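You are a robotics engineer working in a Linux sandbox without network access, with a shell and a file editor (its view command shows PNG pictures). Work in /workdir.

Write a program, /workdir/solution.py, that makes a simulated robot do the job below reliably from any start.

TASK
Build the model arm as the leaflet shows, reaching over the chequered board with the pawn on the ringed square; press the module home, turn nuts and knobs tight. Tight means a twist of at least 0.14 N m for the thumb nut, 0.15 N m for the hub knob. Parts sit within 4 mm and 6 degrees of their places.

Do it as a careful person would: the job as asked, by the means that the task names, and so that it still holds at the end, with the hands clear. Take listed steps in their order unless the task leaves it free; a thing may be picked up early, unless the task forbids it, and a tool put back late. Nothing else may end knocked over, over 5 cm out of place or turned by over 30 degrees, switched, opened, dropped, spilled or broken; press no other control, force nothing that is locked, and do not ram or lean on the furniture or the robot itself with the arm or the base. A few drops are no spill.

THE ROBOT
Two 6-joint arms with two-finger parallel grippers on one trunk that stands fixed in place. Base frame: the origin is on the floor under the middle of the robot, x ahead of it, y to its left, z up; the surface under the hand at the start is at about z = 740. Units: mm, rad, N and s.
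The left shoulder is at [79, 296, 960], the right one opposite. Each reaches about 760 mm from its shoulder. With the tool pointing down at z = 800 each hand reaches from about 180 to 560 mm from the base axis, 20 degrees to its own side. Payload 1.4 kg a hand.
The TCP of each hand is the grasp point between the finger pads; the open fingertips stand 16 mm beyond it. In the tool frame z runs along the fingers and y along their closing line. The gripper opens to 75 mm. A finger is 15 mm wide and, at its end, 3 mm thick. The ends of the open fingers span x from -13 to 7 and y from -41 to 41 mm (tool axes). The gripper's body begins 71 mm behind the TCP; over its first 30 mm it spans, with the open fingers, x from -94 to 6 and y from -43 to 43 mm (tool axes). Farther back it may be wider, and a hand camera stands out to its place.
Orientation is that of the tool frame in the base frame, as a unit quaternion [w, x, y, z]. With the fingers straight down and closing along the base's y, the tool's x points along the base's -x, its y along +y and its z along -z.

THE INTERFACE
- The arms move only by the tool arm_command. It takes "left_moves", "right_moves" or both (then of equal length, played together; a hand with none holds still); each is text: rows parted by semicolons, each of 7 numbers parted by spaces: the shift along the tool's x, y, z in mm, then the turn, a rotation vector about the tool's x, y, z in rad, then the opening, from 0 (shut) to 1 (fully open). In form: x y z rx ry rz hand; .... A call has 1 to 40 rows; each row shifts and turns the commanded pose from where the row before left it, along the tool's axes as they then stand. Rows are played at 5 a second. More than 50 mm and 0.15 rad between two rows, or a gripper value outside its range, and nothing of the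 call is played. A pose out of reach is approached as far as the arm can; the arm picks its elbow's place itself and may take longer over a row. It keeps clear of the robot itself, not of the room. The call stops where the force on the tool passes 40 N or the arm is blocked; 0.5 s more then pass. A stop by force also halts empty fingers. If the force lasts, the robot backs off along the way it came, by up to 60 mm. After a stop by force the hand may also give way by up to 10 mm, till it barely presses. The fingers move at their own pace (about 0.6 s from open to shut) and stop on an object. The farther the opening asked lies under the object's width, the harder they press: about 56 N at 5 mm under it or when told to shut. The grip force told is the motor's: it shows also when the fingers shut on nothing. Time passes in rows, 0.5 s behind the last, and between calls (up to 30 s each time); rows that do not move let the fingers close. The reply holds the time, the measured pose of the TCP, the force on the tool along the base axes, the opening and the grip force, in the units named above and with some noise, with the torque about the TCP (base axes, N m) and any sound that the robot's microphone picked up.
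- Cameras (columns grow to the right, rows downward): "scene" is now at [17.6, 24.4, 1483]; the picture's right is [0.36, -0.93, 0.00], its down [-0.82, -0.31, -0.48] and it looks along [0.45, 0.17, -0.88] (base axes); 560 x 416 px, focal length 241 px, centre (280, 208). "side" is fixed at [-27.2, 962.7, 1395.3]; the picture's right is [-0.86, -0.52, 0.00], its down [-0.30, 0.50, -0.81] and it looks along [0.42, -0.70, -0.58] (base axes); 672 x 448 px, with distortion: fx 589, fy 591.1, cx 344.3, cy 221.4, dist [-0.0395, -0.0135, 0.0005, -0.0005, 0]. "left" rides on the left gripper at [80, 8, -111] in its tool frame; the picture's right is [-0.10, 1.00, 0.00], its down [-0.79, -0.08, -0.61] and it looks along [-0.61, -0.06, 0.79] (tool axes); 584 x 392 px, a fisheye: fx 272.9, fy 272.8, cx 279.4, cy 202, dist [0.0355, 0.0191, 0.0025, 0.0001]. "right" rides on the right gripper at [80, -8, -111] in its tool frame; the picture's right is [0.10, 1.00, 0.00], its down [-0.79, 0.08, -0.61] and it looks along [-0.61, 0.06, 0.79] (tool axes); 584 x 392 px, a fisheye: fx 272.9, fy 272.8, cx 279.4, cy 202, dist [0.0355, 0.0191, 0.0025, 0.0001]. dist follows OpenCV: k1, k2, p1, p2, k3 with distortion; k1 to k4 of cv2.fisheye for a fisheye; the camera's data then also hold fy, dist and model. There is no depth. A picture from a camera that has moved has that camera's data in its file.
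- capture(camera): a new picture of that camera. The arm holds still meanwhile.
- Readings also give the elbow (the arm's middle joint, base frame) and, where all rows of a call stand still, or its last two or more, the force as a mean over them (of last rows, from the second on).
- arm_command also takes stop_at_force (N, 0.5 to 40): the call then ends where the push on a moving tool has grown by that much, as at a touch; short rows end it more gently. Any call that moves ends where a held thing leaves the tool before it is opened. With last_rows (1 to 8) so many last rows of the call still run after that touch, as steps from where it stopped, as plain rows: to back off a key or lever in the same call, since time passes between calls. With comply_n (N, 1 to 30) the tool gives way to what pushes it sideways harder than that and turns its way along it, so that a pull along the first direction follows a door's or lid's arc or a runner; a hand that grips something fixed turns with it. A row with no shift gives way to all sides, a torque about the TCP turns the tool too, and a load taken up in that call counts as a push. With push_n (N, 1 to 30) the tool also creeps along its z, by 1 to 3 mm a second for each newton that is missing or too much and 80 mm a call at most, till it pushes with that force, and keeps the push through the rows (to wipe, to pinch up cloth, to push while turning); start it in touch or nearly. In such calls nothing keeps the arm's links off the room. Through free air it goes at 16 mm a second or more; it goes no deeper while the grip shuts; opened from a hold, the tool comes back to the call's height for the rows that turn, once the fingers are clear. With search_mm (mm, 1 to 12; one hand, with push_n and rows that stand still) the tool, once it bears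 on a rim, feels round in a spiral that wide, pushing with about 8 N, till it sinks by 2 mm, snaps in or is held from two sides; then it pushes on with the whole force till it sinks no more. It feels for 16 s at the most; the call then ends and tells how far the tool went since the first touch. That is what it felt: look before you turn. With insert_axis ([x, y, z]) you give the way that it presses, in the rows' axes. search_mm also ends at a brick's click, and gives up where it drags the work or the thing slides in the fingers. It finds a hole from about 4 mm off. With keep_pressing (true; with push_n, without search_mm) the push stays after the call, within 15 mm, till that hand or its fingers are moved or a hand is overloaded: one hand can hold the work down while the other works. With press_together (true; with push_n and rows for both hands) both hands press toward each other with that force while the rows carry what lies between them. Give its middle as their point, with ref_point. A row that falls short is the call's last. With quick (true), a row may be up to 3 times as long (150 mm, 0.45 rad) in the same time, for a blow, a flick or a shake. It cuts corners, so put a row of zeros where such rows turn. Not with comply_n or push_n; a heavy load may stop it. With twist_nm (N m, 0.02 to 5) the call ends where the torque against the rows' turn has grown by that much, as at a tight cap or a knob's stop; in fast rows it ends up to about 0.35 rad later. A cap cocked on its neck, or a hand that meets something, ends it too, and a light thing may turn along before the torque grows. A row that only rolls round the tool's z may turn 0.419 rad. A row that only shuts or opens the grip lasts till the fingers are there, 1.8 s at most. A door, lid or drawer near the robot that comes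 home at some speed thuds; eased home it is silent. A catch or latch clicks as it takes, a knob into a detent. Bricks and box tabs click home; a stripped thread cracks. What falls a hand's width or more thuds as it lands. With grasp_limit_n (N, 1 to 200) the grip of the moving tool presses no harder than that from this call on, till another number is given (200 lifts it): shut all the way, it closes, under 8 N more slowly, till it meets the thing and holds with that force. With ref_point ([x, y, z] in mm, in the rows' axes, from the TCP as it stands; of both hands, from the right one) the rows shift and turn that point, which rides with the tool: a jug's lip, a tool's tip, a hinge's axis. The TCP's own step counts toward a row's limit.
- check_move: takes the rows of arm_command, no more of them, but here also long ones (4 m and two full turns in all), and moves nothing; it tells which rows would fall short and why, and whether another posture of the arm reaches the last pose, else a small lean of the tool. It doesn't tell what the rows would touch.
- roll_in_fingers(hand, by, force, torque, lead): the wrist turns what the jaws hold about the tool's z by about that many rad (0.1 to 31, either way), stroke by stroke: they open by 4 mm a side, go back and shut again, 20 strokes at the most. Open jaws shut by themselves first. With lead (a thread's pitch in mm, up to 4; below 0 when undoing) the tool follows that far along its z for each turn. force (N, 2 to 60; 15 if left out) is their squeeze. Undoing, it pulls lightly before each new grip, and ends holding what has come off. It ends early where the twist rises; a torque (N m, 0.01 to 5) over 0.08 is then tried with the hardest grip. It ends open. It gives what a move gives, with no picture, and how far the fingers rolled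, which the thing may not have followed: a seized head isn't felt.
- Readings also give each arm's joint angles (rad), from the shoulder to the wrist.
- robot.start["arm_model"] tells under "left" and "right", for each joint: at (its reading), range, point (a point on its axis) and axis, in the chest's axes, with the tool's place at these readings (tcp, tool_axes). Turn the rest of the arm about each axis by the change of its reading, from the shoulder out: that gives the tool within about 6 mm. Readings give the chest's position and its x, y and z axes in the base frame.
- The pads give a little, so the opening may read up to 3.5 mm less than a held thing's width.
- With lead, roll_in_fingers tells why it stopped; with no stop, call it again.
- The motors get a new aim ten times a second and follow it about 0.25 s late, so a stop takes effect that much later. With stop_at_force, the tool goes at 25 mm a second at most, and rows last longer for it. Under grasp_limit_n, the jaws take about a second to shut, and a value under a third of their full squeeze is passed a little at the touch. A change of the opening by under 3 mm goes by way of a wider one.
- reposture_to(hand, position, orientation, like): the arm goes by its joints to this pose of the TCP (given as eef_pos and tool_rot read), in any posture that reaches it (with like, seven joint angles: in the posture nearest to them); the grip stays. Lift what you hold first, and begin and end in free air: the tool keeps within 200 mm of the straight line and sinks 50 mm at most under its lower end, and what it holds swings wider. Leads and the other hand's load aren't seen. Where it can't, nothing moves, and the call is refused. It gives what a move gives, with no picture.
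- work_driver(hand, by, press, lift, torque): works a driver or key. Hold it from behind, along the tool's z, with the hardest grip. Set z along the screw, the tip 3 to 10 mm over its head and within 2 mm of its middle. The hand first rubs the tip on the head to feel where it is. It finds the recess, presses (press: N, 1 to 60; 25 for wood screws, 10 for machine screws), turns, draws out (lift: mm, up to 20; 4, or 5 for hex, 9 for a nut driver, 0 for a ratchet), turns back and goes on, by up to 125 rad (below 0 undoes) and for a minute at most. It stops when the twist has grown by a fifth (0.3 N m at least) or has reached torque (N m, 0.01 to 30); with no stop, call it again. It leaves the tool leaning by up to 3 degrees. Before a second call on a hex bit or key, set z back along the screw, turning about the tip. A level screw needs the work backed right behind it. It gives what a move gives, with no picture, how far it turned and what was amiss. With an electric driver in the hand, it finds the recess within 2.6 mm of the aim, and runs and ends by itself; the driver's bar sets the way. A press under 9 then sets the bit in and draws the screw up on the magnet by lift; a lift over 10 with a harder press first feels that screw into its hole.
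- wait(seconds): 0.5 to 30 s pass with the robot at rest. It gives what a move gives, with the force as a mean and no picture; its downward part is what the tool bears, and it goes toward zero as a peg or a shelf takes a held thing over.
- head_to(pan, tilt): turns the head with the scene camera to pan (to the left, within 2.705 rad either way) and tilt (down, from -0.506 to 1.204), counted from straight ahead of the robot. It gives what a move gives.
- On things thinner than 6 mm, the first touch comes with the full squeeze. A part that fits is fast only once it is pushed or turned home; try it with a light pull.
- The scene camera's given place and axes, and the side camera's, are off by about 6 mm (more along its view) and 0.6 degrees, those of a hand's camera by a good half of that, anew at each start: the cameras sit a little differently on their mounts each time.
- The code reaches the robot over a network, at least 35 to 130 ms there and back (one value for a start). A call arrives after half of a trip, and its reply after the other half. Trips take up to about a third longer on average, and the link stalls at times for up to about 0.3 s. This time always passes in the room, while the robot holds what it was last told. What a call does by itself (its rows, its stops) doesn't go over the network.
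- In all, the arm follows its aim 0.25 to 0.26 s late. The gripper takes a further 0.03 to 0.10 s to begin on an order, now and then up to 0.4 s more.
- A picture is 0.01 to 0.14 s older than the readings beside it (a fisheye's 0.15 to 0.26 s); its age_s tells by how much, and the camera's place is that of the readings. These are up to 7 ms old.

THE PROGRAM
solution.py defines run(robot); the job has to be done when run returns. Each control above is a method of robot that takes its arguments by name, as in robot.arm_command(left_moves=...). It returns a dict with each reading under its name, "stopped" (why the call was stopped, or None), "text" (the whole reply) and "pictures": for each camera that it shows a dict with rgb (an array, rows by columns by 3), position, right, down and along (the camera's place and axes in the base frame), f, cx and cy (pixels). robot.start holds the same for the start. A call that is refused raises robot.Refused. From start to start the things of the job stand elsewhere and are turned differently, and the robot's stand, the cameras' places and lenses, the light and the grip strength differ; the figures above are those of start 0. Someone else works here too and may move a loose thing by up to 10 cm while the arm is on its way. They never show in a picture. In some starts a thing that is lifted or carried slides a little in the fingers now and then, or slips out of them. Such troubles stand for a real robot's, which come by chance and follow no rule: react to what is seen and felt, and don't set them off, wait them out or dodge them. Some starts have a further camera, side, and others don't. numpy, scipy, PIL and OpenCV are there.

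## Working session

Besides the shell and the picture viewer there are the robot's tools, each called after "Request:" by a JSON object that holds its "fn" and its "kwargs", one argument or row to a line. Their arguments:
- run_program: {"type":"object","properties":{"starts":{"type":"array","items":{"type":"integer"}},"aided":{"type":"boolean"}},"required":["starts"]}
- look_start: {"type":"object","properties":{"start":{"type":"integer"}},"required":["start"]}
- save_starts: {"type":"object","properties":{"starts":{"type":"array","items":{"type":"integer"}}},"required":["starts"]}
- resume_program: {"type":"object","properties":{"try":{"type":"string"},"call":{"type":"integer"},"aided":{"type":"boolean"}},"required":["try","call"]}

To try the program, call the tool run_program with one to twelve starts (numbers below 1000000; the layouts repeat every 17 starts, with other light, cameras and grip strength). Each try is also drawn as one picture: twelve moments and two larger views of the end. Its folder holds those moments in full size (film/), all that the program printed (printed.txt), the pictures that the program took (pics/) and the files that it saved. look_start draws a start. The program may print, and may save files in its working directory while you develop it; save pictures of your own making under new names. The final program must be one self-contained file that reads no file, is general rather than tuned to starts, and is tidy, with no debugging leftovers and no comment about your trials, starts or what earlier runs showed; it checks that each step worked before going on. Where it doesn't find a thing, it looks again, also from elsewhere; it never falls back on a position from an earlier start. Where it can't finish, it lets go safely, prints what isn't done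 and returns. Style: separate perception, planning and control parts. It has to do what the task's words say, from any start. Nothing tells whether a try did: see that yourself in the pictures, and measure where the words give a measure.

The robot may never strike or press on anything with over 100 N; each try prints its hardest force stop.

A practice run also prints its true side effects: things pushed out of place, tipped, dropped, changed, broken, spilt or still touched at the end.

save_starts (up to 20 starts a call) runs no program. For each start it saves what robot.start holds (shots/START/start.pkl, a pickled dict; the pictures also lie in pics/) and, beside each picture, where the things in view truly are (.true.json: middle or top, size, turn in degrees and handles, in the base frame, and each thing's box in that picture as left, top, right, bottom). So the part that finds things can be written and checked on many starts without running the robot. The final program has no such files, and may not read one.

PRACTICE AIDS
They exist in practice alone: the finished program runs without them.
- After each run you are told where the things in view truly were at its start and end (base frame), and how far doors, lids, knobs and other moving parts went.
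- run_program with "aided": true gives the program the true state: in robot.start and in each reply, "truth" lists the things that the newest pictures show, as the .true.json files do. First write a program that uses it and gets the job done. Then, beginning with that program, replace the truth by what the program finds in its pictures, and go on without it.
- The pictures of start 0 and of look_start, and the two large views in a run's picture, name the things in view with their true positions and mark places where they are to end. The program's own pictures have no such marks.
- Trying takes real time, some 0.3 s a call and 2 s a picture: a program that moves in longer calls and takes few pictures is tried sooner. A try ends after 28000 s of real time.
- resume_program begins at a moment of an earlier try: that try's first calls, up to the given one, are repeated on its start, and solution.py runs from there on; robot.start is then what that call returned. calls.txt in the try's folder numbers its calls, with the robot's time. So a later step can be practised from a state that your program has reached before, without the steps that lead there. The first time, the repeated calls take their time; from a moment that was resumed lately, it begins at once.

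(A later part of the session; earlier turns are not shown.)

```bash
cd /workdir; cat src/h_arms.py src/i_hands.py
```

```text
# =============================================================================
# Control: moving the arms
# =============================================================================

ROW_SHIFT, ROW_TURN, CALL_ROWS = 46.0, 0.145, 40
ERROR_PACE = 0.022  # rad a row by which the error of a joint's reading can change
JOINT_STIFFNESS = np.array([80, 80, 80, 10, 10, 10.0])  # N m per rad
LARGEST_TRIM = np.r_[12, 12, 14, np.full(3, 3 * DEG)]


class Setback(Exception):
    """Something has not gone as planned; the step can be taken up again."""


class OutOfReach(Setback):
    """An arm has stopped short of a pose."""


def eased(count):
    """Shares of a way for rows that start and end gently."""
    weights = np.r_[0.5, np.ones(max(count - 1, 0)), 0.5, 0.2]
    return np.cumsum(weights) / weights.sum()


def rows_between(start, end, shift=ROW_SHIFT, turn=ROW_TURN):
    step = step_between(start, end)
    return int(max(norm(step[:3]) / shift, norm(step[3:]) / turn)) + 1


def straight(start, end, shares):
    return [stepped(start, step_between(start, end) * share) for share in shares]


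class Arms:
    """Sends rows to the robot and keeps the belief abreast of its readings.

    An arm's trim is the step by which its command has lately led its reading in free air.
    """

    def __init__(self, robot):
        start = robot.start
        chest = make_pose(start["chest position"], orthonormal(np.transpose(start["chest axes"])))
        self.robot, self.reply = robot, start
        self.kinematics = {side: Kinematics(start["arm_model"][side], chest) for side in SIDES}
        self.belief = Belief(self.kinematics)
        self.commands = {side: self.reading(side) for side in SIDES}
        self.trims = {side: np.zeros(6) for side in SIDES}
        self.openings = {side: min(self.width(side), FULL_OPENING) for side in SIDES}
        self.heard_snap = False
        self._take(start)

    def joints(self, side):
        return np.array(self.reply[f"{side}_joint angles"])[MOVING_JOINTS]

    def reading(self, side):
        return make_pose(self.reply[f"{side}_eef_pos"],
                         self.kinematics[side].forward(self.joints(side))[:3, :3])

    def width(self, side):
        return self.reply[f"{side}_gripper_width"]

    def lift_force(self, side):
        """The upward force on the tool, as the shoulder bears it: the elbow's friction drops out."""
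        arm, force = self.kinematics[side], self.reply[f"{side}_force"]
        points = arm.chain(self.joints(side))[0]
        lever = points[4] - points[1]
        return force[2] - arm.outward(points[4]) @ force * lever[2] / norm(lever[:2])

    def _take(self, reply):
        self.reply = reply
        self.heard_snap |= any(sound in reply["text"].partition("heard:")[2] for sound in ("snap", "click"))
        for side in SIDES:
            force = self.lift_force(side)
            self.belief.arm_moved(side, self.reading(side), self.joints(side),
                                  UP * (force - np.clip(force, -2, 1.5)))

    def play(self, paths, **options):
        """Commands each given hand through its poses, which are meant as readings."""
        sides, last, poses = list(paths), [self.commands[side] for side in paths], []
        turn = ROW_TURN * (3 if options.get("quick") else 1)
        for goals in zip(*paths.values()):
            count = max(max(rows_between(a, b, ROW_SHIFT, turn), self._rows_to_keep_true(side, a, b))
                        for side, a, b in zip(sides, last, goals))
            poses += zip(*(straight(a, b, np.arange(1, count + 1) / count) for a, b in zip(last, goals)))
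            last = goals
        for first in range(0, len(poses), CALL_ROWS):
            self._call(dict(zip(sides, zip(*poses[first:first + CALL_ROWS]))), options)

    def _rows_to_keep_true(self, side, start, end):
        """How many rows a move needs so that the true joints keep up with their readings."""
        arm, reach = self.kinematics[side], self.belief.reach(side)
        joints = arm.joints([start, end])
        if np.isnan(joints).any():
            return 1
        errors = arm.joints([reach.forward(row) for row in joints]) - joints
        return int(np.nan_to_num(np.ptp(errors, axis=0)).max() / ERROR_PACE) + 1

    def _call(self, paths, options):
        moves = {}
        for side, poses in paths.items():
            steps = [inverse(a) @ b for a, b in zip((self.commands[side], *poses), poses)]
            rows = [np.r_[step[:3, 3], rotation_vector(step), self.openings[side] / FULL_OPENING]
                    for step in steps]
            moves[f"{side}_moves"] = "; ".join(" ".join(f"{value:.5f}" for value in row) for row in rows)
        try:
            reply = self.robot.arm_command(**moves, **options)
        except self.robot.Refused as refusal:
            raise Setback(refusal) from refusal
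        self.commands.update({side: make_pose(poses[-1][:3, 3], orthonormal(poses[-1][:3, :3]))
                              for side, poses in paths.items()})
        self._take(reply)
        if reply["stopped"] or "approached as far as" in reply["text"]:
            self.commands.update({side: self.reading(side) for side in paths})
            self.trims.update({side: np.zeros(6) for side in paths})
            raise Setback(reply["stopped"]) if reply["stopped"] else OutOfReach("a pose was out of reach")

    def sweep(self, goals):
        """Takes hands to readings by turning their joints evenly."""
        ways = {side: (self.kinematics[side], self.joints(side), self.kinematics[side].joints(goal))
                for side, goal in goals.items()}
        shares = eased(max(self._rows_for(*way) for way in ways.values()))
        self.play({side: [arm.forward(first + (last - first) * share) for share in (*shares, 1, 1)]
                   for side, (arm, first, last) in ways.items()})

    @staticmethod
    def _rows_for(arm, first, last):
        poses = [arm.forward(joints) for joints in np.linspace(first, last, 5)]
        return max(rows_between(a, b, ROW_SHIFT / 4.6, ROW_TURN / 4.1) for a, b in itertools.pairwise(poses))

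    def follow(self, side, corners, goal):
        """Passes through rows of joint angles, and ends with the tool truly at the goal."""
        arm, poses = self.kinematics[side], []
        for first, last in itertools.pairwise(corners):
            poses += [arm.forward(first + (last - first) * share)
                      for share in eased(self._rows_for(arm, first, last))]
        end = stepped(self.belief.reading_for(side, goal), self.trims[side] / 2)
        rest = step_between(poses[-1], end)
        self.play({side: [stepped(pose, rest * (i + 1) / len(poses)) for i, pose in enumerate(poses)]
                   + [end]})
        self.retrim(side, 0.8)

    def retrim(self, side, gain):
        """Updates the trim; what lasts of it is an error in the tally of the commands."""
        lead = step_between(self.reading(side), self.commands[side])
        self.trims[side] += gain * (lead.clip(-LARGEST_TRIM, LARGEST_TRIM) - self.trims[side])
        lasting = 0.12 * self.trims[side]
        self.commands[side] = stepped(self.commands[side], -lasting)
        self.trims[side] -= lasting

    def command_for(self, side, tool):
        """The command that takes the tool to a true pose."""
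        return stepped(self.belief.reading_for(side, tool), self.trims[side])

    def glide(self, side, command, pace, rest=0):
        """Goes straight to a command at `pace` mm a row, then rests for some rows."""
        count = rows_between(self.commands[side], command, pace, 0.1)
        shares = eased(count) if count > 2 else (0.5, 1)
        self.play({side: straight(self.commands[side], command, shares) + [command] * rest})

    def move(self, side, tool, pace=15.0, rest=0, free=True):
        """Takes the tool straight to a true pose; `free` tells that nothing will be in its way."""
        self.glide(side, self.command_for(side, tool), pace, rest)
        if free:
            self.retrim(side, 0.7)

    def set_opening(self, side, opening, **options):
        self.openings[side] = opening
        self.play({side: [self.commands[side]]}, **options)

    def relax(self, side):
        """Brings the command back to where the tool is, so that it barely presses."""
        self.glide(side, stepped(self.reading(side), self.trims[side] / 2), 12)

    def sag(self, side, point):
        """The step of the command that makes a tool at rest press down by 1 N more at a point."""
        jacobian = self.kinematics[side].jacobian_and_load(self.joints(side))[0]
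        wrench = np.r_[-UP, np.cross(point - self.belief.tool(side)[:3, 3], -UP)] / 1000
        return jacobian @ (jacobian.T @ wrench / JOINT_STIFFNESS)
# =============================================================================
# Control: looking and moving about
# =============================================================================

# Poses of a hand as bearing (degrees, outward), radius, height and lean (degrees).
PARKED = (35, 290, 935, -8)
INNER_LOOKOUTS = ((-38, 420, 930, 8), (-35, 520, 930, 22), (-45, 290, 930, -8), (-5, 290, 930, -8))
OUTER_LOOKOUTS = ((-5, 420, 930, 8), (-10, 520, 930, 22), (25, 520, 930, 22), (30, 420, 930, 8), PARKED)
HEAD_POSES = ((0.1, 0.95), (-0.15, 1.05), (0.35, 0.85))
NUDGE = on_table(3, 1.5)
SHAKE = spread([1.5, 1.5, 1], [2, 2, 3])


class BoardLost(Setback):
    """The baseboard is not where it was."""


class Scout:
    """Moves the hands through free air, one at a time, and finds things with their cameras."""

    def __init__(self, robot):
        self.robot = robot
        self.arms = Arms(robot)
        self.belief = self.arms.belief
        self.world = World(self.belief)
        self.side = None
        self.held = None

    def planner(self, *without):
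        return Planner({side: self.belief.reach(side) for side in SIDES}, self.world.all_but(*without))

    def load(self):
        """The held part's shape in the tool frame."""
        return self.world.shapes[self.held].at(self.belief.poses[self.held]) if self.held else Shape()

    def travel(self, side, goal, opening=None):
        """Takes a hand, with what it holds, to a pose; the other hand makes way first."""
        if self.side not in (None, side):
            self.park()
        self.side = side
        hull = hand_hull(round(max(self.arms.width(side), opening or 0))) + self.load()
        if opening is not None:
            self.arms.openings[side] = opening
        for _ in range(3):
            corners = self.planner(self.held).path(side, self.belief.tool(side), goal, hull)
            if corners is None:
                break
            with contextlib.suppress(OutOfReach):
                return self.arms.follow(side, corners, goal)
        raise Setback("there is no free way")

    def park(self):
        if self.side:
            self.travel(self.side, self.lookout(self.side, PARKED))
            self.side = None

    def rise(self, height, **options):
        """Lifts the working hand straight up, leaning it if that is beyond its reach."""
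        tool = self.belief.tool(self.side)
        goal = raised(tool, height)
        if self.belief.reach(self.side).margin(goal) < 0:
            goal = lifted(self.belief.reach(self.side), tool, goal[2, 3], np.inf)
        self.arms.trims[self.side][2] += 3
        with contextlib.suppress(OutOfReach):
            self.arms.move(self.side, goal, **options)

    def capture(self, camera):
        return self.robot.capture(camera=camera)["pictures"][camera]

    def look(self, upsets):
        """Takes a picture with the working hand, and fits the baseboard and other things to it.

        `upsets` gives for each thing the covariance of a step that it may have made.
        """
        view, fits = View(self.capture(self.side)), {}
        for thing, upset in {BOARD: NUDGE, **upsets}.items():
            self.world.aim(view, self.side, self.arms.width(self.side))
            fits[thing] = self.world.observe(view, self.side, thing, upset)
            if fits[BOARD].samples > 300 and fits[BOARD].support < 0.42:
                raise BoardLost("the baseboard is not where it was")
        return fits

    def snapshot(self, side, upset=None):
        """A picture with all that it takes to aim it later; the baseboard in it is put to use now."""
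        shot = View(self.capture(side)), side, self.arms.width(side), self.belief.postures[side]
        self.world.observe(self.world.aim(*shot), side, BOARD, upset)
        return shot

    def lookout(self, side, place):
        return self.arms.kinematics[side].pose_at(*place)

    def scan(self, finder):
        """The pose that a finder first makes out as the head looks round, or None."""
        for pan, tilt in HEAD_POSES:
            self.robot.head_to(pan=pan, tilt=tilt)
            pose = finder(View(self.capture("scene")))
            if pose is not None:
                return pose
        return None

    def survey(self):
        """Finds the baseboard and the parts, and learns the arms' errors on the way."""
        arms, world = self.arms, self.world
        unsure = [side for side in SIDES
                  if not world.mount_camera(side, self.robot.start["pictures"][side], arms.width(side))]
        arms.sweep({side: self.lookout(side, PARKED) for side in SIDES})
        for side in unsure:
            world.mount_camera(side, self.capture(side), arms.width(side))
        board = self.scan(find_baseboard)
        if board is None:
            raise Setback("the baseboard is nowhere to be seen")
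        leaflet = self.scan(lambda view: find_leaflet(view, board))
        world.add(BOARD, BASEBOARD.shape, board, on_table(8, 1.0))
        rounds = [((side,), place) for side in SIDES for place in INNER_LOOKOUTS]
        shots = []
        for sides, place in rounds + [(SIDES, place) for place in OUTER_LOOKOUTS]:
            arms.sweep({side: self.lookout(side, place) for side in sides})
            shots += [self.snapshot(side) for side in sides]
        views = [world.aim(*shot) for shot in shots]
        if leaflet is not None:
            world.scenery = LEAFLET_SHAPE.at(self.belief.pose(BOARD) @ inverse(board) @ leaflet)
        table_map = TableMap(views, world.all_but())
        world.table = table_map.table
        missing = world.find(views, STEPS)
        world.scenery += table_map.clutter(world.all_but())
        log('missing', [step.name for step in missing])  #DEV

    def overlook(self, side, point, aside=0.0, back=40.0):
        """Takes a hand high above and somewhat short of a point, if it can get there."""
        reach, obstacles = self.belief.reach(side), self.planner(self.held).obstacles
        hull = hand_hull(FULL_OPENING) + self.load()
        offset = point - reach.arm.base
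        radius = np.clip(norm(offset[:2]) - back, 270, 540)
        bearing = (np.arctan2(offset[1], offset[0]) + aside / radius) / DEG * np.sign(reach.arm.base[1])
        tool = reach.arm.pose_at(bearing, radius, 0, np.interp(radius, (290, 420, 540), (-8, 8, 24)))
        for height in (890, 930, 970, 1010):
            pose = lifted(reach, tool, height, np.inf)
            if reach.margin(pose) > LEAST_MARGIN and obstacles.gap(hull, pose, 25) >= 25:
                self.travel(side, pose, None if self.held else FULL_OPENING)
                return True
        return False

    def refind_board(self):
        """Finds the baseboard anew, with all that is mounted on it."""
        self.park()
        belief, board = self.belief, self.scan(find_baseboard)
        self.world.move(BOARD, belief.pose(BOARD) if board is None else board, on_table(10, 1.5))
        for side in SIDES:
            if side == belief.carriers.get(self.held, side) and self.overlook(side, belief.pose(BOARD)[:3, 3]):
                self.snapshot(side, NUDGE)

    def seek(self, step):
        """Looks for a lost part, first round where it was last seen and then all over the table."""
        point = self.world.last_seen.get(step.name, self.belief.pose(BOARD)[:3, 3])
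        near = [(side, point, *offsets) for side in sorted(SIDES, key=lambda side: norm(
            point - self.arms.kinematics[side].base))[:1] for offsets in ((70, 20), (0, 120), (-70, 20))]
        everywhere = [(side, self.lookout(side, place)[:3, 3], 0, 0)
                      for side in SIDES for place in INNER_LOOKOUTS + OUTER_LOOKOUTS]
        shots = []
        for lookouts in (near, everywhere):
            shots += [self.snapshot(side, NUDGE) for side, *place in lookouts if self.overlook(side, *place)]
            if shots and not self.world.find([self.world.aim(*shot) for shot in shots], [step]):
                log('found', step.name, self.belief.pose(step.name)[:3, 3])  #DEV
                return
        raise Setback("the part is nowhere to be seen")
```

```bash
cd /workdir; cat src/g_planning.py
```

```text
# =============================================================================
# Planning: grasps, stopovers and paths
# =============================================================================

LEANS = np.array([-33, -24, -12, 0, 8, 16, 24, 32, 39, 45, 50, 56]) * DEG
JAW_GAPS = (10.0, 6.0, 3.5)
HOVER = 12.0
LEAST_MARGIN = 0.04
DETOUR_COST = 1.2
BAR_THICKNESS = 6.8
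FURNITURE = (block(600, 0, 1000, 1800, TABLE_Z - 50, TABLE_Z) + block(0, 0, 356, 900, 600, 915)
             + block(0, 0, 100, 110, 900, 1500) + block(60, 300, 130, 130, 900, 1030)
             + block(60, -300, 130, 130, 900, 1030))


@dataclass
class Berth:
    """A pose of a part at rest, and how far it has to rise to come free."""
    pose: np.ndarray
    depth: float = 0.0


@dataclass
class Transfer:
    """One pick and place, with the tool's pose in the part's frame before and after the jaws shut."""
    cost: float
    side: str
    grip: Grip
    approach: np.ndarray
    grasp: np.ndarray
    target: Berth
    pick_opening: float
    release_opening: float


def grasp_of(grip, yaw, lean, roll=0.0):
    """The tool's pose with the end of the fingers over the grip's middle, at the tips' height."""
    axes = rotation((0, 0, yaw)) @ rotation((roll, 0, 0)) @ leaning_axes(lean)
    anchor = axes @ (np.clip(lean / (8 * DEG), -4, 2.5) - 0.5, 0, FINGERTIP)
    lowest = min(axes[2] @ (x, side * (grip.width / 2 + 9), FINGERTIP)
                 for x in (-7, FINGER_FRONT) for side in (-1, 1))
    return make_pose((grip.x - anchor[0], grip.y - anchor[1], grip.tip - lowest), axes)


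@cache
def grasps_of(kind):
    """Grips, each with a row of equivalent grasps: as the part is held, and as it is approached."""
    yaws = {"y": (0, 180), "x": (90, 270), "any": range(0, 360, 10)}
    symmetries = np.array([level_pose(yaw=2 * np.pi * turn / kind.turns) for turn in range(kind.turns)])
    grips, *grasps = zip(*(
        (grip, symmetries @ grasp_of(grip, yaw * DEG, lean),
         symmetries @ grasp_of(grip, yaw * DEG + grip.swing, lean, grip.roll))
        for grip in kind.grips for yaw in yaws[grip.across]
        if yaw - yaws[grip.across][0] < 360 / kind.turns for lean in LEANS))
    return grips, *np.array(grasps)


def widest_opening(kind, grip, grasp):
    """How far the hand can open at a grasp and stay clear of the rest of the part."""
    widest = 0
    for jaw_gap in sorted(JAW_GAPS):
        if kind.shape.gap(hand_hull(grip.width + 2 * jaw_gap), raised(grasp, 2), 2) < 1.5:
            return widest
        widest = grip.width + 2 * jaw_gap
    return FULL_OPENING


def headroom(kind, grip, berth):
    """How far the hand rises at a berth to be clear of it, with the part or without."""
    return max(berth.depth, kind.shape.height - grip.tip) + HOVER


def reach_cost(reach, tools, rise):
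    """How awkward tool poses are for an arm that also has to rise from them."""
    margin = np.minimum(*(reach.margin(tools + np.multiply.outer(height, level_pose(z=1) - np.eye(4)))
                          for height in (-6, rise)))
    lean = np.arccos(np.clip(-tools[..., 2, 2], -1, 1))
    cost = 0.8 * np.maximum(1 - margin / 0.16, 0) + (lean / (38 * DEG)) ** 2
    return np.where(margin > LEAST_MARGIN, cost, np.inf)


def free_spots(kind, things, table, turns):
    """Berths on the table, well clear of the things, before each arm and between the two."""
    blocked = (footprint(things) | (table == 0)).astype(np.float32)
    half = int((kind.shape.radius + 30) / CELL)
    centred = level_pose(*-kind.shape.middle[:2])
    for yaw in np.arange(0, 359 / turns, 30) * DEG if kind is not MODEL_GRIPPER else ():
        turn = level_pose(yaw=yaw) @ centred
        cells = footprint(kind.shape.at(turn), -CELL * half, (2 * half + 1,) * 2)
        room = cv2.dilate(cells, round_kernel(18)).astype(np.float32)
        spots = MAP_CORNER + CELL * np.argwhere(cv2.filter2D(blocked, -1, room) < 0.5)
        anchors = (300, 0), (400, 0), (380, 280), (380, -280)
        for index in {norm(spots - anchor).argmin() for anchor in anchors if len(spots)}:
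            yield Berth(level_pose(*spots[index], TABLE_Z) @ turn)


def nearest_turn(kind, seat, pose):
    """The turn that leaves a part looking the same on its seat, and brings it nearest to a pose."""
    pitch = 2 * np.pi / kind.turns
    return level_pose(yaw=pitch * round(yaw_of(inverse(seat) @ pose) / pitch))


def pressing_poses(spot, out):
    """Poses of a shut hand, leaning outward, whose lowest fingertip touches a spot."""
    tips = hand_shape(0).corners[hand_shape(0).corners[:, 2] > FINGERTIP - 1]
    for lean, yaw, roll in itertools.product((20, 30, 36, 41, 45, 48, 51), range(-40, 41, 20), range(-90, 91, 30)):
        axes = (rotation(UP * (np.arctan2(out[1], out[0]) + yaw * DEG)) @ leaning_axes(lean * DEG)
                @ rotation(UP * roll * DEG))
        yield make_pose(spot - min(tips @ axes.T, key=UP.dot), axes)


def trailed(shape, pose, spot, shift):
    """The pose of a part after one spot of it has been drawn along, with the rest trailing."""
    lever = spot - transform(pose, shape.middle)
    angle = np.arctan2(np.cross(lever, shift)[2], lever @ shift)
    left = 2 * np.arctan(np.tan(angle / 2) * np.exp(-norm(shift) / (1.1 * shape.radius)))
    return shifted(turned(pose, UP * (angle - left), spot), shift)


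class Planner:
    """Plans for one part, among the things that stand round it."""

    def __init__(self, reaches, obstacles):
        self.reaches, self.things = reaches, obstacles
        self.obstacles = obstacles + FURNITURE
        self._openings = {}

    def opening_at(self, tool, width, widest):
        """The cost of the tightness round a grip, and how far the hand can open there."""
        key = width, widest, *np.rint(tool[:3].ravel() * 50)
        if key not in self._openings:
            best = np.inf, None
            for cost, jaw_gap in zip((0, 0.1, 0.4), JAW_GAPS):
                opening = width + 2 * jaw_gap
                if cost >= best[0] or opening > widest:
                    continue
                gap = self.obstacles.gap(hand_hull(opening), raised(tool, 3), 4)
                if gap > 1.5 and self.obstacles.gap(hand_hull(opening), raised(tool, 35), 2) > 1.5:
                    best = min(best, (cost + 0.3 * (4 - gap), opening))
            self._openings[key] = best
        return self._openings[key]

    def _best_turn(self, tools, costs, width, widest):
        """Cost, index and opening of the best of some equivalent tool poses."""
        best = np.inf, 0, None
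        for index in np.argsort(costs):
            if costs[index] >= best[0]:
                break
            cost, opening = self.opening_at(tools[index], width, widest)
            if costs[index] + cost < best[0]:
                best = costs[index] + cost, index, opening
        return best

    def _options(self, kind, source, target):
        """Every hand and grasp with its least cost and, for both ends, its poses and costs."""
        grips, held, approached = grasps_of(kind)
        for side, reach in self.reaches.items():
            ends = []
            for berth, grasps, weight in ((source, approached, 0.6),
                                          (target, held, 1.0) if target else (source, approached, 1.0)):
                rise = np.array([[headroom(kind, grip, berth)] for grip in grips])
                ends += berth.pose @ grasps, weight * reach_cost(reach, berth.pose @ grasps, rise)
            least = ends[1].min(1) + ends[3].min(1)
            for i in np.flatnonzero(least < np.inf):
                yield least[i] + grips[i].cost, side, grips[i], held[i], *(end[i] for end in ends)

    def transfer(self, kind, source, target, limit=np.inf):
        """The best way, if any costs less than the limit, to take a part from one berth to another.

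        With no target, it is the best way to pick the part up.
        """
        best = None
        options = sorted(self._options(kind, source, target), key=lambda option: option[0])
        for least, side, grip, held, picks, pick_costs, places, place_costs in options:
            if least >= limit:
                break
            span = (grip.width + 18 * abs(np.sin(grip.swing))) / np.cos(grip.swing)
            widest = widest_opening(kind, grip, held[0])
            pick_cost, i, pick_opening = self._best_turn(picks, pick_costs, round(span), widest)
            swung = picks[i] @ inverse(held[i])
            if pick_cost >= limit or grip.swing and self.things.gap(kind.shape, swung, 3) < 3:
                continue
            place_cost, j, release_opening = self._best_turn(places, place_costs, grip.width, widest)
            if pick_cost + place_cost + grip.cost < limit:
                limit = pick_cost + place_cost + grip.cost
                best = Transfer(limit, side, grip, inverse(source.pose) @ picks[i], held[i],
                                Berth(places[j] @ inverse(held[i]), (target or source).depth),
                                pick_opening, min(release_opening, grip.width + 12))
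        return best

    def route(self, kind, source, target, table):
        """The transfers to the target: one, or two by way of a stopover on the table."""
        direct = self.transfer(kind, source, target)
        limit = direct.cost - DETOUR_COST if direct else np.inf
        return limit > 0.5 and self.detour(kind, source, target, table, self, limit) or [direct] * bool(direct)

    def detour(self, kind, source, target, table, later, limit=np.inf):
        """The best two transfers by way of a stopover; the planner `later` plans the second."""
        def least_cost(spot):
            return sum(min((option[0] for option in self._options(kind, *leg)), default=np.inf)
                       for leg in ((source, spot), (spot, target)))

        best = []
        spots = [(least_cost(spot), spot) for spot in free_spots(kind, self.things + later.things, table, kind.turns)]
        for least, spot in sorted(spots, key=lambda entry: entry[0]):
            first = least < limit - 0.2 and self.transfer(kind, source, spot, limit)
            second = first and later.transfer(kind, first.target, target, limit - first.cost)
            if second:
                best, limit = [first, second], first.cost + second.cost
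        return best

    def drag(self, kind, pose):
        """The hand and its first and last pose for the next stroke that draws a bar into reach."""
        best = np.inf, None, None, None
        for side, reach in self.reaches.items():
            spot = min((transform(pose, (grip.x, grip.y, BAR_THICKNESS)) for grip in kind.grips if grip.swing),
                       key=reach.arm.radius_of)
            for heading in np.arange(-90, 91, 15) * DEG:
                way = rotation(UP * heading) @ -reach.arm.outward(spot)
                for effort, end, stroke in self._drags_along(reach, kind, pose, spot, way):
                    pickup = self.transfer(kind, Berth(end), None, best[0] - effort)
                    if pickup:
                        best = pickup.cost + effort, side, *stroke
        return best[1:]

    def _drags_along(self, reach, kind, pose, spot, way):
        """Ever longer drags of a spot under the fingertips: effort, the part's pose, the first stroke."""
        tools = np.array(list(pressing_poses(spot, reach.arm.outward(spot))))

        def free_at(length, among):
            poses = make_pose(way * length) @ tools
            return np.array([possible and self.obstacles.gap(hand_hull(0), tool, 2) >= 2
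                             for tool, possible in zip(poses, among & (reach.margin(poses) > LEAST_MARGIN))])

        strokes, stroke, usable = 0, None, False
        for length in range(20, 200, 20):
            end, usable = trailed(kind.shape, pose, spot, way * length), free_at(length, usable)
            if not usable.any():
                strokes, usable = strokes + 1, free_at(length - 20, free_at(length, True))
            if not usable.any() or self.things.gap(kind.shape, end, 10) < 10:
                return
            if strokes == 1:
                stroke = tools[usable][0], shifted(tools[usable][0], way * length)
            yield length / 200 + 0.3 * strokes, end, stroke

    def resting_place(self, kind, side, grasp, width, table):
        """The best spot on the table for a part that a hand holds by this grasp, or None."""
        def cost(spot):
            tool = spot.pose @ grasp
            return (reach_cost(self.reaches[side], tool, kind.shape.height + HOVER)
                    + self.opening_at(tool, width, FULL_OPENING)[0])

        spot = min(free_spots(kind, self.things, table, 1), key=cost, default=None)
        return spot if spot and cost(spot) < np.inf else None

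    def vantage(self, side, tool, hull, blinds, camera, marks):
        """A tool pose near this one from which its camera sees the marks past the blinds."""
        away = unit(tool[:3, :3] @ camera[:3, 3] * (-1, -1, 0))
        shifts = [away * ahead + np.cross(UP, away) * aside + UP * rise
                  for ahead in (0, 12) for aside in (0, -22, 22) for rise in (0, 10, 20)]

        def worth(shift):
            pose = shifted(tool, shift)
            if shift.any() and (self.reaches[side].margin(pose) < LEAST_MARGIN
                                or self.obstacles.gap(hull, pose, 8) < 8):
                return -np.inf
            hidden = blinds.hides(transform(inverse(pose), marks), camera[:3, 3], 2.5)
            return -hidden.sum() / (len(marks) + 1) - norm(shift) / 100

        return shifted(tool, max(shifts, key=worth))

    def stroke(self, grip, seat):
        """The hand, its first pose and the angle of the best clockwise stroke on a nut or knob."""
        step, best = 10 * DEG, (0, None, None, 0)
        for lean, (side, reach) in itertools.product(sorted(LEANS, key=abs), self.reaches.items()):
            ease = np.cos(lean) ** 4
            if best[0] >= ease * LONGEST_STROKE:
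                break
            tools = np.array([seat @ grasp_of(grip, -yaw, lean) for yaw in np.arange(36) * step])
            free = [cost < np.inf and self.obstacles.gap(hand_hull(grip.width + 2 * STROKE_GAP), tool, 4) > 3
                    for tool, cost in zip(tools, reach_cost(reach, tools, 22))]
            for first in range(len(tools)):
                angle = min((np.argmin(np.r_[np.roll(free, -first), False]) - 1) * step, LONGEST_STROKE)
                if ease * angle > best[0]:
                    best = ease * angle, side, tools[first], angle
        return best[1:]

    def path(self, side, start, goal, hull):
        """Joint angles to pass between two tool poses with a hull clear of everything, or None."""
        reach = self.reaches[side]
        ends = [(pose[:3, 3], self.obstacles.gap(hull, pose, PATH_GAP)) for pose in (start, goal)]
        near = norm(goal[:2, 3] - start[:2, 3]) < 50
        lowest = max(start[2, 3], goal[2, 3], TABLE_Z + CRUISE_HEIGHT + hull.height)
        routes = ([lifted(reach, start, lowest + rise, radius), lifted(reach, goal, lowest + rise, radius)]
                  for rise in (10, 40, 70, 100, 140, 190) for radius in (np.inf, 420, 320))
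        for vias in itertools.chain([[]] * int(near), routes):
            corners = reach.joints(np.array([start, *vias, goal]))
            if not np.isnan(corners).any() and all(reach.margin(via) > 0 for via in vias):
                if all(self._leg_is_clear(reach, *leg, hull, ends) for leg in itertools.pairwise(corners)):
                    return corners
        return None

    def _leg_is_clear(self, reach, first, last, hull, ends):
        count = int(norm((last - first) * JOINT_LEVERS) / 18) + 2
        for joints in np.linspace(first, last, count)[1:]:
            tool = reach.forward(joints)
            needed = min(PATH_GAP, *(gap - 2 + 0.12 * norm(tool[:2, 3] - end[:2]) for end, gap in ends))
            if self.obstacles.gap(hull, tool, max(needed, 1)) < needed:
                return False
        return True


LONGEST_STROKE = 200 * DEG
STROKE_GAP = 5.0
PATH_GAP = 16.0
CRUISE_HEIGHT = 45.0
JOINT_LEVERS = np.array([500, 450, 350, 250, 200, 120])


def lifted(reach, tool, height, radius):
    """A tool pose at this height and within this radius, leaning as little more as need be."""
    out = reach.arm.outward(tool[:3, 3])
    excess = max((tool[:3, 3] - reach.arm.base) @ out - radius, 0)
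    tool = shifted(tool, UP * (height - tool[2, 3]) - out * excess)
    poses = [turned(tool, np.cross(out, UP) * lean * DEG, tool[:3, 3])
             for lean in (0, 6, -6, 12, -12, 20, 30, 40, 50, 60, 75)]
    return poses[np.argmax(reach.margin(poses) > LEAST_MARGIN)]
```

```bash
cd /workdir; cat src/c_hand.py src/c_kit.py src/e_world.py
```

```text
# The robot's hand, in its tool frame. A finger's cross-sections are given as z,
# x of the back edge, and y of the inner and outer face beyond half the opening.
FINGER_FRONT = 6.6
FINGER_SECTIONS = ((15.8, -7, 0.3, 3.2), (-8, -29, 0.8, 6.9), (-36, -55, 2, 18.5),
                   (-58, -92, 2.5, 22), (-72, -92, 2.5, 22))
FINGERTIP = 16.0
FULL_OPENING = 75.0


def hand_shape(opening):
    solids = [[(x, side * (opening / 2 + y), z) for z, back, *faces in pair
               for x in (FINGER_FRONT, back) for y in faces]
              for side in (-1, 1) for pair in itertools.pairwise(FINGER_SECTIONS)]
    return Shape(solids) + block(-43, 0, 102, 90, -101, -58)


@cache
def hand_hull(opening):
    """The hand with its camera and wrist, and some room round all but the fingers."""
    camera = Shape([[(x, y, z) for y in (-26, 26)
                     for x, z in ((90, -98), (110, -124), (84, -144), (64, -118))]])
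    return joined([hand_shape(opening), block(-43, 0, 112, 100, -105, -55), camera,
                   block(30, 0, 100, 36, -140, -114), block(-48, 0, 84, 80, -215, -105)])


def finger_outline(opening):
    """The edges of the fingers that their own camera sees against the table."""
    segments = (((-4.1, -0.8, 13), (-42.5, 2.2, -22), 1), ((6.6, 3.14, 13), (6.6, 6.17, -4), 2),
                ((6.6, 7.65, -12), (6.6, 19.3, -40), 1), ((6.6, 0.94, 15.3), (6.6, 2.14, 15.3), 6))
    apart = np.array([0, opening / 2, 0])
    return joined(line((start + apart) * (1, side, 1), (end + apart) * (1, side, 1), weight)
                  for side in (-1, 1) for start, end, weight in segments)
@dataclass(frozen=True)
class Grip:
    """Two faces to hold a part by: their middle, the line between them and the tips' height.

    For more reach the jaws may come down askew and bring the part round as they
    shut: by `swing` about the vertical and by `roll` about the faces' length.
    """
    x: float
    y: float
    across: str
    width: float
    tip: float
    cost: float = 0.0
    swing: float = 0.0
    roll: float = 0.0


@dataclass(eq=False)
class Kind:
    """A kind of part; `turns` is how often it looks the same in a full turn."""
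    shape: Shape
    turns: int
    colours: tuple
    grips: tuple = ()


def bar_grips(across, width, places):
    """Grips across a bar at places along it, of which the first is the best."""
    return tuple(Grip(place * (across == "y"), place * (across == "x"), across, width, 1.2,
                      abs(place - places[0]) / 50 + np.sqrt(abs(swing) / 30) + 0.8 * abs(roll),
                      swing * DEG, roll * 3.3 / (width + 3))
                 for place in places for swing in range(-48, 49, 12) for roll in (0, -1, 1))


def hub_holes(z):
    return hole(0, 0, z, 5.5) + joined(hole(x, y, z, 4.6) for x, y in four(8.45, 8.45))


# A colour is a range of hue (degrees), of saturation and of brightness, with the table as grey 1.
GREY = ((-180, 360), (0, 0.2), (0.55, 9))
BLACK = ((-180, 360), (0, 0.25), (0, 0.6))
WOOD = ((15, 48), (0.3, 0.75), (0.4, 9))
YELLOW = ((36, 62), (0.4, 1), (0.4, 9))
ORANGE = ((5, 28), (0.5, 1), (0.4, 9))
RED = ((-20, 12), (0.3, 1), (0.3, 9))
PURPLE = ((255, 310), (0.25, 1), (0.2, 9))
BLUE = ((200, 240), (0.3, 1), (0.2, 9))
GREEN = ((120, 170), (0.3, 1), (0.2, 9))

ROUND = 24
BOARD_TOP = 20.0
SHOULDER_X, SHOULDER_Y, POST_Y = -90.0, 47.0, 33.0
BASEBOARD = Kind(
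    box(0, 0, 309.5, 189.4, 2.5, 19.3, 0.5) + chequer(67, -11, 20.1, 18)
    + rectangle(67, -11, 20.1, 157.7, 157.7, outside=1)
    + pocket(SHOULDER_X - 10, SHOULDER_Y, 43.2, 23.2, 2.65, 20, 39.8)
    + pocket(-42, -45.1, 33.7, 59.7, 2.45, 20, 26.5)
    + joined(cylinder(SHOULDER_X, SHOULDER_Y + y, 11.8, 20, 54.9)
             + pin(SHOULDER_X, SHOULDER_Y + y, 5, 54.9, 74) for y in (-POST_Y, POST_Y))
    + joined(cylinder(x - 110.1, y - 53, 7.5, 20, 24.5) + pin(x - 110.1, y - 53, 4.6, 24.5, 31, top=3.2)
             for x, y in four(26, 16)),
    1, (WOOD, RED))
PAWN = Kind(
    cone(0, 0, 0, 3, 13.6, 13.6) + circle(0, 0, 0.5, 13.6) + cone(0, 0, 4, 14, 10.4, 5.4)
    + cone(0, 0, 14.3, 16, 8.8, 8.8, 0.5) + cone(0, 0, 19, 22.5, 8.6, 8.6)
    + cone(0, 0, 22.5, 25, 8, 4, 0.3) + circle(0, 0, 21.8, 8.4),
    ROUND, (BLACK,), (Grip(0, 0, "y", 9, 10),))
BATTERY = Kind(
    box(0, 0, 32, 58, 0, 18.3) + joined(line((-15, y, 18.3), (15, y, 18.3)) for y in (-11.8, 11.8)),
    2, (YELLOW, BLACK), (Grip(0, 0, "x", 32, 9.5), Grip(0, 0, "y", 58, 9.5, 0.2)))
DRIVER_BOARD = Kind(
    box(0, 0, 62, 42, 0, 1.6, rounding=2) + joined(hole(x, y, 1.6, 4.8) for x, y in four(26, 16))
    + box(8, 0, 15.7, 7.8, 1.6, 7.8) + box(-24.5, 0, 8.9, 17.9, 1.6, 14.8)
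    + cylinder(-12, 12, 7.2, 1.6, 13),
    1, (BLUE, GREEN), (Grip(8, 0, "y", 8, 2.5), Grip(-24.5, 0, "y", 18, 5, 0.2),
                       Grip(8, 0, "x", 16, 2.5, 0.3), Grip(-24.5, 0, "x", 9, 5, 0.3)))
MODULE = Kind(
    box(0, 0, 22.4, 14.5, 0, 18) + rectangle(0, 0, 18, 14.3, 10.3, outside=-1),
    2, (RED,), (Grip(0, 0, "y", 15, 7), Grip(0, 0, "x", 22, 7, 0.1)))
SERVO_SHAPE = (
    box(0, 0, 39.9, 20, 0, 35) + box(0, 0, 54, 18.2, 24.5, 26.8) + cylinder(10, 0, 15.6, 35, 43)
    + box(10, 0, 7.8, 7.8, 43, 50.7) + pin(10, 0, 5, 50.7, 72, 2)
    + joined(circle(x, y, 26.8, 3.1) for x, y in four(23.7, 4.8)))
SERVO_GRIPS = (Grip(0, 0, "y", 20, 23.5), Grip(0, 0, "x", 54, 19, 0.4), Grip(10, 0, "any", 5, 54, 0.9))
SHOULDER_SERVO = Kind(SERVO_SHAPE, 1, (BLACK,), SERVO_GRIPS)
ELBOW_SERVO = Kind(SERVO_SHAPE, 1, (BLUE,), SERVO_GRIPS)
CLAMP_BAR = Kind(
    box(0, 0, 24.7, 87.8, 0, 6.8, rounding=5) + hole(0, 0, 6.8, 17.2)
    + hole(0, -POST_Y, 6.8, 5.75) + hole(0, POST_Y, 6.8, 5.75),
    2, (GREY,), bar_grips("x", 25, (0, -22, 22)))
THUMB_NUT = Kind(cylinder(0, 0, 20.4, 3, 14.2) + hole(0, 0, 14.2, 4.9) + block(0, 0, 9, 9, 0, 3),
                 ROUND, (YELLOW,), (Grip(0, 0, "y", 21, 5),))
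HORN = Kind(
    cylinder(0, 0, 33.9, 0, 8.8) + rectangle(0, 0, 8.8, 7.8, 7.8, 3)
    + joined(pin(x, y, 4.1, 8.8, 15.3) for x, y in four(8.48, 8.48)),
    4, (GREY,), (Grip(0, 0, "any", 34, 1.2),))
UPPER_ARM = Kind(
    box(34, 0, 220, 31.2, 0, 7, rounding=4) + pocket(120, 0, 43.1, 23.1, 2.7, 7, 27) + hub_holes(7)
    + cylinder(-58, 0, 29.4, 7, 11.2) + pin(-58, 0, 7.8, 11.2, 47),
    1, (ORANGE,), bar_grips("y", 31, (20, 0, 45, -25, 70)) + (Grip(-58, 0, "any", 8, 15, 1.2),))
HUB_KNOB = Kind(cylinder(0, 0, 25, 0.6, 14.2) + hole(0, 0, 14.2, 5) + block(0, 0, 9, 9, 0, 0.6),
                ROUND, (BLACK,), (Grip(0, 0, "y", 25, 4),))
COUNTERWEIGHT = Kind(cylinder(0, 0, 30.3, 0, 14.6) + hole(0, 0, 14.6, 8.1),
                     ROUND, (YELLOW,), (Grip(0, 0, "y", 30, 4),))
FOREARM = Kind(
    box(19.4, 0, 162, 29.2, 0, 7.1, rounding=4) + pocket(85, 0, 23.4, 17.5, 2.6, 7.1, 17.6)
    + pocket(-45, 0, 25.8, 14.9, 2, 7.1, 16.4) + hub_holes(7.1),
    1, (GREEN,), bar_grips("y", 29, (15, 0, 50)))
MODEL_GRIPPER = Kind(
    box(0, 0, 27.6, 21.7, 75, 88.1) + box(0, 0, 20, 14.8, 45, 75) + block(0, 0, 20, 14, 0, 45)
    + cylinder(0, 0, 10.9, 88.1, 91.2) + pin(0, 0, 4, 91.2, 102, top=3.4),
    2, (BLACK,), (Grip(0, 0, "y", 22, 78.5), Grip(0, 0, "x", 28, 78.5)))
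STAND_SHAPE = box(0, 0, 60, 60, 0, 6.3) + pocket(0, 0, 24.6, 18.6, 7.2, 6.3, 61)
STAND_FLOOR, STAND_DEPTH = 8.0, 53.0
LOADED_STAND = Kind(STAND_SHAPE + MODEL_GRIPPER.shape.at(level_pose(z=STAND_FLOOR)), 2, (WOOD,))
FINGER_SERVO = Kind(
    box(0, 0, 23, 11.9, 0, 22.7) + cylinder(0, 0, 10.9, 22.7, 25.8) + pin(0, 0, 4, 25.8, 37, top=3.4),
    2, (PURPLE,), (Grip(0, 0, "y", 12, 12.5), Grip(0, 0, "x", 23, 12.5, 0.1),
                  Grip(0, 0, "any", 4, 28, 0.9)))
PUSH_ROD = Kind(
    box(0, 0, 142, 12, 0, 6.6, rounding=3) + hole(-65, 0, 6.6, 4.8) + hole(65, 0, 6.6, 4.8),
    2, (GREY,), bar_grips("y", 12, (0, -25, 25, -55, 55)))


@dataclass(eq=False)
class Step:
    """A part and its seat on an earlier one, which it first meets `entry` above the seat.

    A part that is pressed or screwed home slides down only till `drive` above its seat.
    `hurdle` is how much higher than the entry it has to pass on its way there.
    """
    name: str
    kind: Kind
    base: str
    seat: np.ndarray
    entry: float
    landmarks: tuple = ()
    drive: float = 0.0
    hurdle: float = 0.0
    pins: tuple = ()


BOARD = "baseboard"
SCREWED = (THUMB_NUT, HUB_KNOB)
LINKS = (UPPER_ARM, FOREARM)
BARS = (*LINKS, CLAMP_BAR, PUSH_ROD)
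SHOULDER_PARTS = ("clamp bar", "shoulder servo")
ELBOW_PARTS = ("upper arm", "elbow servo")
STEPS = (
    Step("pawn", PAWN, BOARD, level_pose(40, -38, BOARD_TOP), 0),
    Step("battery", BATTERY, BOARD, level_pose(-42, -45, BOARD_TOP), 6.5),
    Step("driver board", DRIVER_BOARD, BOARD, level_pose(-110, -53, 25), 6),
    Step("module", MODULE, "driver board", level_pose(8, 0, 1.8), 6, ("driver board",), drive=2),
    Step("shoulder servo", SHOULDER_SERVO, BOARD, level_pose(SHOULDER_X - 10, SHOULDER_Y, BOARD_TOP), 20),
    Step("clamp bar", CLAMP_BAR, BOARD, level_pose(SHOULDER_X, SHOULDER_Y, 55.4), 18.6, hurdle=18),
    Step("first thumb nut", THUMB_NUT, BOARD, level_pose(SHOULDER_X, SHOULDER_Y + POST_Y, 62.2), 11.8,
         drive=5.3),
    Step("second thumb nut", THUMB_NUT, BOARD, level_pose(SHOULDER_X, SHOULDER_Y - POST_Y, 62.2), 11.8,
         drive=5.3),
    Step("shoulder horn", HORN, "shoulder servo", level_pose(10, 0, 43.5), 28.5, SHOULDER_PARTS),
    Step("upper arm", UPPER_ARM, "shoulder servo", level_pose(10, 0, 53.1), 18.9,
         (*SHOULDER_PARTS, "shoulder horn")),
    Step("shoulder knob", HUB_KNOB, "shoulder servo", level_pose(10, 0, 60.2), 11.8,
         ("upper arm", "shoulder servo"), drive=5.3),
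    Step("first counterweight", COUNTERWEIGHT, "upper arm", level_pose(-58, 0, 12), 35, ("upper arm",)),
    Step("second counterweight", COUNTERWEIGHT, "upper arm", level_pose(-58, 0, 27), 20, ("upper arm",)),
    Step("elbow servo", ELBOW_SERVO, "upper arm", level_pose(120, 0, 7), 20, ("upper arm",)),
    Step("elbow horn", HORN, "elbow servo", level_pose(10, 0, 43.5), 28.5, ELBOW_PARTS),
    Step("forearm", FOREARM, "elbow servo", level_pose(10, 0, 53.1, -90 * DEG), 18.9,
         (*ELBOW_PARTS, "elbow horn")),
    Step("elbow knob", HUB_KNOB, "elbow servo", level_pose(10, 0, 60.2), 11.8, ("forearm", *ELBOW_PARTS),
         drive=5.3),
    Step("model gripper", MODEL_GRIPPER, "forearm", level_pose(85, 0, -57.2), 75, ("forearm",)),
    Step("finger servo", FINGER_SERVO, "forearm", level_pose(-45, 0, 7.4), 9, ("forearm",)),
    Step("push rod", PUSH_ROD, "forearm", level_pose(20, 0, 34.2), 10.4,
         ("forearm", "finger servo", "model gripper"), pins=("finger servo", "model gripper")),
)
STEP_OF = {step.name: step for step in STEPS}


def leaflet_pose(thing):
    """The pose on the baseboard that the leaflet shows for a part."""
    return np.eye(4) if thing == BOARD else leaflet_pose(STEP_OF[thing].base) @ STEP_OF[thing].seat


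LEAFLET_SHAPE = (box(149, 0, 298, 422, -3, 0, 0) + rectangle(149, 0, 0, 298, 422)).at(
    make_pose(axes=rotation((0, -64 * DEG, 0))))
# =============================================================================
# Perception: keeping track of the things
# =============================================================================

STAND = "stand"
CAMERAS = {side: f"{side} camera" for side in SIDES}
GOOD_SUPPORT = 0.5


def on_table(shift, turn_deg):
    """Covariance of a step that keeps a thing flat on what it stands on."""
    return spread([shift, shift, 0.05], [0.03, 0.03, turn_deg])


def model_doubt(shape, pose, eye):
    """How far a fit may be off because the shape's sizes are not exact."""
    ray = transform(pose, shape.middle) - eye
    doubt = spread(0.15, 0.03 + 10 / shape.radius ** 1.15)
    doubt[:3, :3] += np.outer(ray, ray) * (0.12 / shape.radius) ** 2
    return doubt


class World:
    """The things on the table, with the belief about where they are."""

    def __init__(self, belief):
        self.belief = belief
        self.shapes, self.last_seen = {}, {}
        self.mounted = [BOARD]
        self.scenery = Shape()
        self.table = np.zeros(MAP_SIZE, np.uint8)

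    def add(self, thing, shape, pose, doubt, moves_with=None):
        self.shapes[thing] = shape
        self.belief.put(thing, pose, doubt, moves_with)

    def lose(self, *things):
        for thing in things:
            self.last_seen[thing] = transform(self.belief.pose(thing), self.shapes.pop(thing).middle)

    def all_but(self, *things):
        return joined([self.scenery] + [shape.at(self.belief.pose(thing))
                                        for thing, shape in self.shapes.items() if thing not in things])

    def find(self, views, steps):
        """Enters the parts of these steps that the views show; returns the other steps."""
        steps = list(steps)
        for thorough in (False, True):
            if steps:
                wanted = [LOADED_STAND if step.kind is MODEL_GRIPPER and STAND not in self.shapes
                          else step.kind for step in steps]
                found = find_parts(TableMap(views, self.all_but()), self.table, wanted, thorough)
                for kind, pose in sorted(found, key=lambda entry: -entry[1][1, 3]):
                    self._enter(steps.pop(wanted.index(kind)), kind, pose)
                    wanted.remove(kind)
        return steps

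    def _enter(self, step, kind, pose):
        doubt = on_table(4, 3 + 100 / kind.shape.radius * (kind.turns != ROUND))
        if kind is LOADED_STAND:
            self.add(STAND, STAND_SHAPE, pose, doubt)
            self.add(step.name, step.kind.shape, raised(pose, STAND_FLOOR), spread(0.5, [1, 1, 3]), STAND)
        else:
            self.add(step.name, kind.shape, pose, doubt)

    def riders(self, thing):
        """A thing with all that is mounted on it."""
        return [thing] + [rider for other in self.mounted if other != BOARD and STEP_OF[other].base == thing
                          for rider in self.riders(other)]

    def move(self, thing, pose, doubt):
        """A thing has gone to about this pose, with all that is mounted on it."""
        riders, motion = self.riders(thing), pose @ inverse(self.belief.pose(thing))
        self.belief.poses.update({rider: motion @ self.belief.pose(rider) for rider in riders})
        self.belief.loosen(riders, doubt)

    def jostle(self, thing):
        """A mounted part, and each of those that bear it, may have moved within its play."""
        bearer = thing
        while bearer != BOARD:
            step = STEP_OF[bearer]
            self.belief.loosen(self.riders(bearer), spread([0.3, 0.3, 0.1], [0.25, 0.25, 0.7]))
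            self.belief.measure(bearer, step.base, self.belief.pose(step.base) @ step.seat,
                                spread([1.8, 1.8, 1.2], [2.5, 2.5, 9]))
            bearer = step.base
        self.belief.loosen(self.riders(BOARD), on_table(0.15, 0.05))

    def mount_camera(self, side, picture, opening):
        """Works out how a hand's camera sits, from where it shows the fingers."""
        view, tool = View(picture), self.belief.postures[side].pose
        fit = locate(view, finger_outline(opening), tool, spread([2.5, 2.5, 4], 0.35, view.pose), count=4)
        seen = fit.support > GOOD_SUPPORT
        mount = inverse(fit.pose if seen else tool) @ view.pose
        tool = self.belief.tool(side)
        self.belief.put(CAMERAS[side], tool @ mount, spread(0.01, 0.01), side, side)
        self.belief.loosen([CAMERAS[side]], spread(0.5 if seen else 3, 0.3), tool[:3, 3])
        log('mount', side, fit.support)  #DEV
        return seen

    def aim(self, view, side, opening, posture=None):
        """Gives a hand's view the pose that it is now believed to have been taken from."""
        tool = self.belief.tool(side, posture)
        view.pose = tool @ self.belief.poses[CAMERAS[side]]
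        view.hand = hand_shape(opening).at(tool)
        return view

    def observe(self, view, side, thing, upset=None):
        """Corrects the belief about a thing, if the view shows it; returns the fit.

        `upset` is the covariance of a step that the thing may or may not have made.
        """
        belief, camera, shape = self.belief, CAMERAS[side], self.shapes[thing]
        pose, others = belief.pose(thing), self.all_but(thing)
        doubt = belief.doubt(thing, camera) + model_doubt(shape, pose, view.eye)
        fit = locate(view, shape, pose, doubt, others, 3)
        enough = 16 if thing != BOARD else 800 if np.trace(doubt[:3, :3]) > 30 else 150
        far = locate(view, shape, pose, doubt + upset, others, 4) if upset is not None else fit
        log('  see', thing, '%.2f/%.2f n%d s%.0f' % (fit.support, far.support, fit.samples, fit.surprise), sv(step_between(pose, fit.pose)), sv(step_between(pose, far.pose)) if far.support > fit.support + 0.03 else '')  #DEV
        gain = 0.04 + (far.samples + 1) ** -0.5 if thing in self.mounted else 0.06
        if far.samples >= enough and far.support > max(fit.support + gain, GOOD_SUPPORT) or (
                upset is not None and fit.surprise > 25 and far.support > GOOD_SUPPORT):
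            belief.loosen(self.riders(thing), upset)
            fit, doubt = far, doubt + upset
            log('  UPSET', thing)  #DEV
        fit.good = fit.samples >= enough and fit.support > GOOD_SUPPORT + 0.05 * (thing == BOARD)
        note_fit(view, thing, fit)  #DEV
        if fit.good:
            belief.learn(thing, camera, doubt, fit.pose, fit.covariance)
        return fit

    def seat(self, step):
        """The pose that a step's part is to have."""
        seat = self.belief.pose(step.base) @ step.seat
        if step.pins:
            first, second = (transform(self.belief.pose(thing), UP * self.shapes[thing].height)
                             for thing in step.pins)
            seat = level_pose(*(first + second)[:2] / 2, seat[2, 3], np.arctan2(*(second - first)[1::-1]))
        return seat

    def misfit(self, step):
        """How far a part is from its seat: sideways, upward and in tilt."""
        offset = inverse(self.seat(step)) @ self.belief.pose(step.name)
        return np.array([norm(offset[:2, 3]), offset[2, 3], tilt_of(offset)])

    def leaflet_seat(self, thing):
        return self.belief.pose(BOARD) @ leaflet_pose(thing)

    def skew(self, thing):
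        """How far a part is turned from the way that the leaflet shows it."""
        return wrap(yaw_of(self.belief.pose(thing)) - yaw_of(self.leaflet_seat(thing)))
```

```bash
cd /workdir; time python fake.py 0 6 2>&1 | tail -20; cat fake.py | head -120
```

```text
 stroke left 200.0 0.0
 stroke left 200.0 24.000000000000004
 stroke left 200.0 0.0
 stroke left 200.0 7.999999999999981
0 t 843.3999999999993 66 481 cpu 21.470661640167236
 stroke left 200.0 1.2074182697257333e-06
 stroke left 200.0 24.000000000000036
 stroke left 200.0 1.2074182697257333e-06
 stroke left 169.99999999999997 8.000000000000071
6 t 884.9999999999994 67 499 cpu 18.406318187713623
"""A kinematic stand-in that replays survey pictures, to catch coding slips."""
from dev import *
import dev
class Fake:
    Refused=RuntimeError
    def __init__(s,n):
        s.d='runs/006_start%d'%n; s.start,s.R=record(s.d); s.r=dict(s.start); s.K={k:Kinematics(s.start['arm_model'][k],make_pose(s.start['chest position'])) for k in SIDES}
        s.C={k:quaternion_pose(s.r[k+'_eef_pos'],s.r[k+'_tool_rot']) for k in SIDES}; s.w=0; s.pics=0; s.calls=0
    def head_to(s,**k): return s.r
    def capture(s,camera): s.pics+=1; return {'pictures':{camera:picture(s.d,s.R[2])[1] if camera=='scene' else s.start['pictures'][camera]}}
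    def arm_command(s,**kw):
        r=dict(s.r,stopped=None,text='heard: snap',pictures={}); s.calls+=1
        for k in SIDES:
            if k+'_moves' in kw:
                rows=[np.array(x.split(),float) for x in kw[k+'_moves'].split(';')]; assert len(rows)<=40
                for x in rows:
                    assert norm(x[:3])<=50 and norm(x[3:6])<=.15*(1+2*(kw.get('quick',0))) and 0<=x[6]<=1; s.C[k]=s.C[k]@make_pose(x[:3],rotation(x[3:6])); q=s.K[k].joints(s.C[k])
                    if not ((q>s.K[k].limits[:,0]-[0,0,.11,0,0,0])&(q<s.K[k].limits[:,1])).all(): print('LIMIT',q)
                r[k+'_eef_pos']=s.C[k][:3,3]; r[k+'_joint angles']=np.insert(q,2,0); r[k+'_gripper_width']=max(x[6]*75,s.w); r[k+'_torque']=[0,0,.3]
        if 'twist_nm' in kw:
            s.k=getattr(s,'k',0)+1
            if s.k%6 in (5,0): r['stopped']='torque grew'
        r['t']+=len(rows)*.2+.6; s.r=r; return r
if __name__=='__main__':
  for n in map(int,sys.argv[1:]):
    f=Fake(n); b=Builder(f); t0=time.time(); w=b.world
    for s in SIDES: w.mount_camera(s,f.start['pictures'][s],75)
    b.arms.sweep({s:b.lookout(s,PARKED) for s in SIDES})
    B,L,F,cl,w.table=pickle.load(open('v/found%d.pkl'%n,'rb')); w.add(BOARD,BASEBOARD.shape,B,on_table(1,1)); w.scenery=LEAFLET_SHAPE.at(L)+Shape(cl); dev.find_parts=lambda *a:[(getattr(dev,k),P) for k,P in F]; dev.TableMap=lambda *a:0; w.find([],STEPS)
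    dev.locate=lambda v,s,p,c,*a,**k:Fit(p,c*.5,.9,1000,0); dev.log=lambda *a:print(*a) if a[0] in('SETBACK',' stroke') else 0
    def pick(step,t,p=b.pick): f.w=t.grip.width-1; p(step,t)
    b.pick=pick
    for st in STEPS:
        try: b.take_step(st)
        except Setback as e: print(n,st.name,e); break
    print(n,'t',f.r['t'],f.pics,f.calls,'cpu',time.time()-t0); dev.locate=locate
real	0m40.546s
user	0m40.319s
sys	0m0.119s
```

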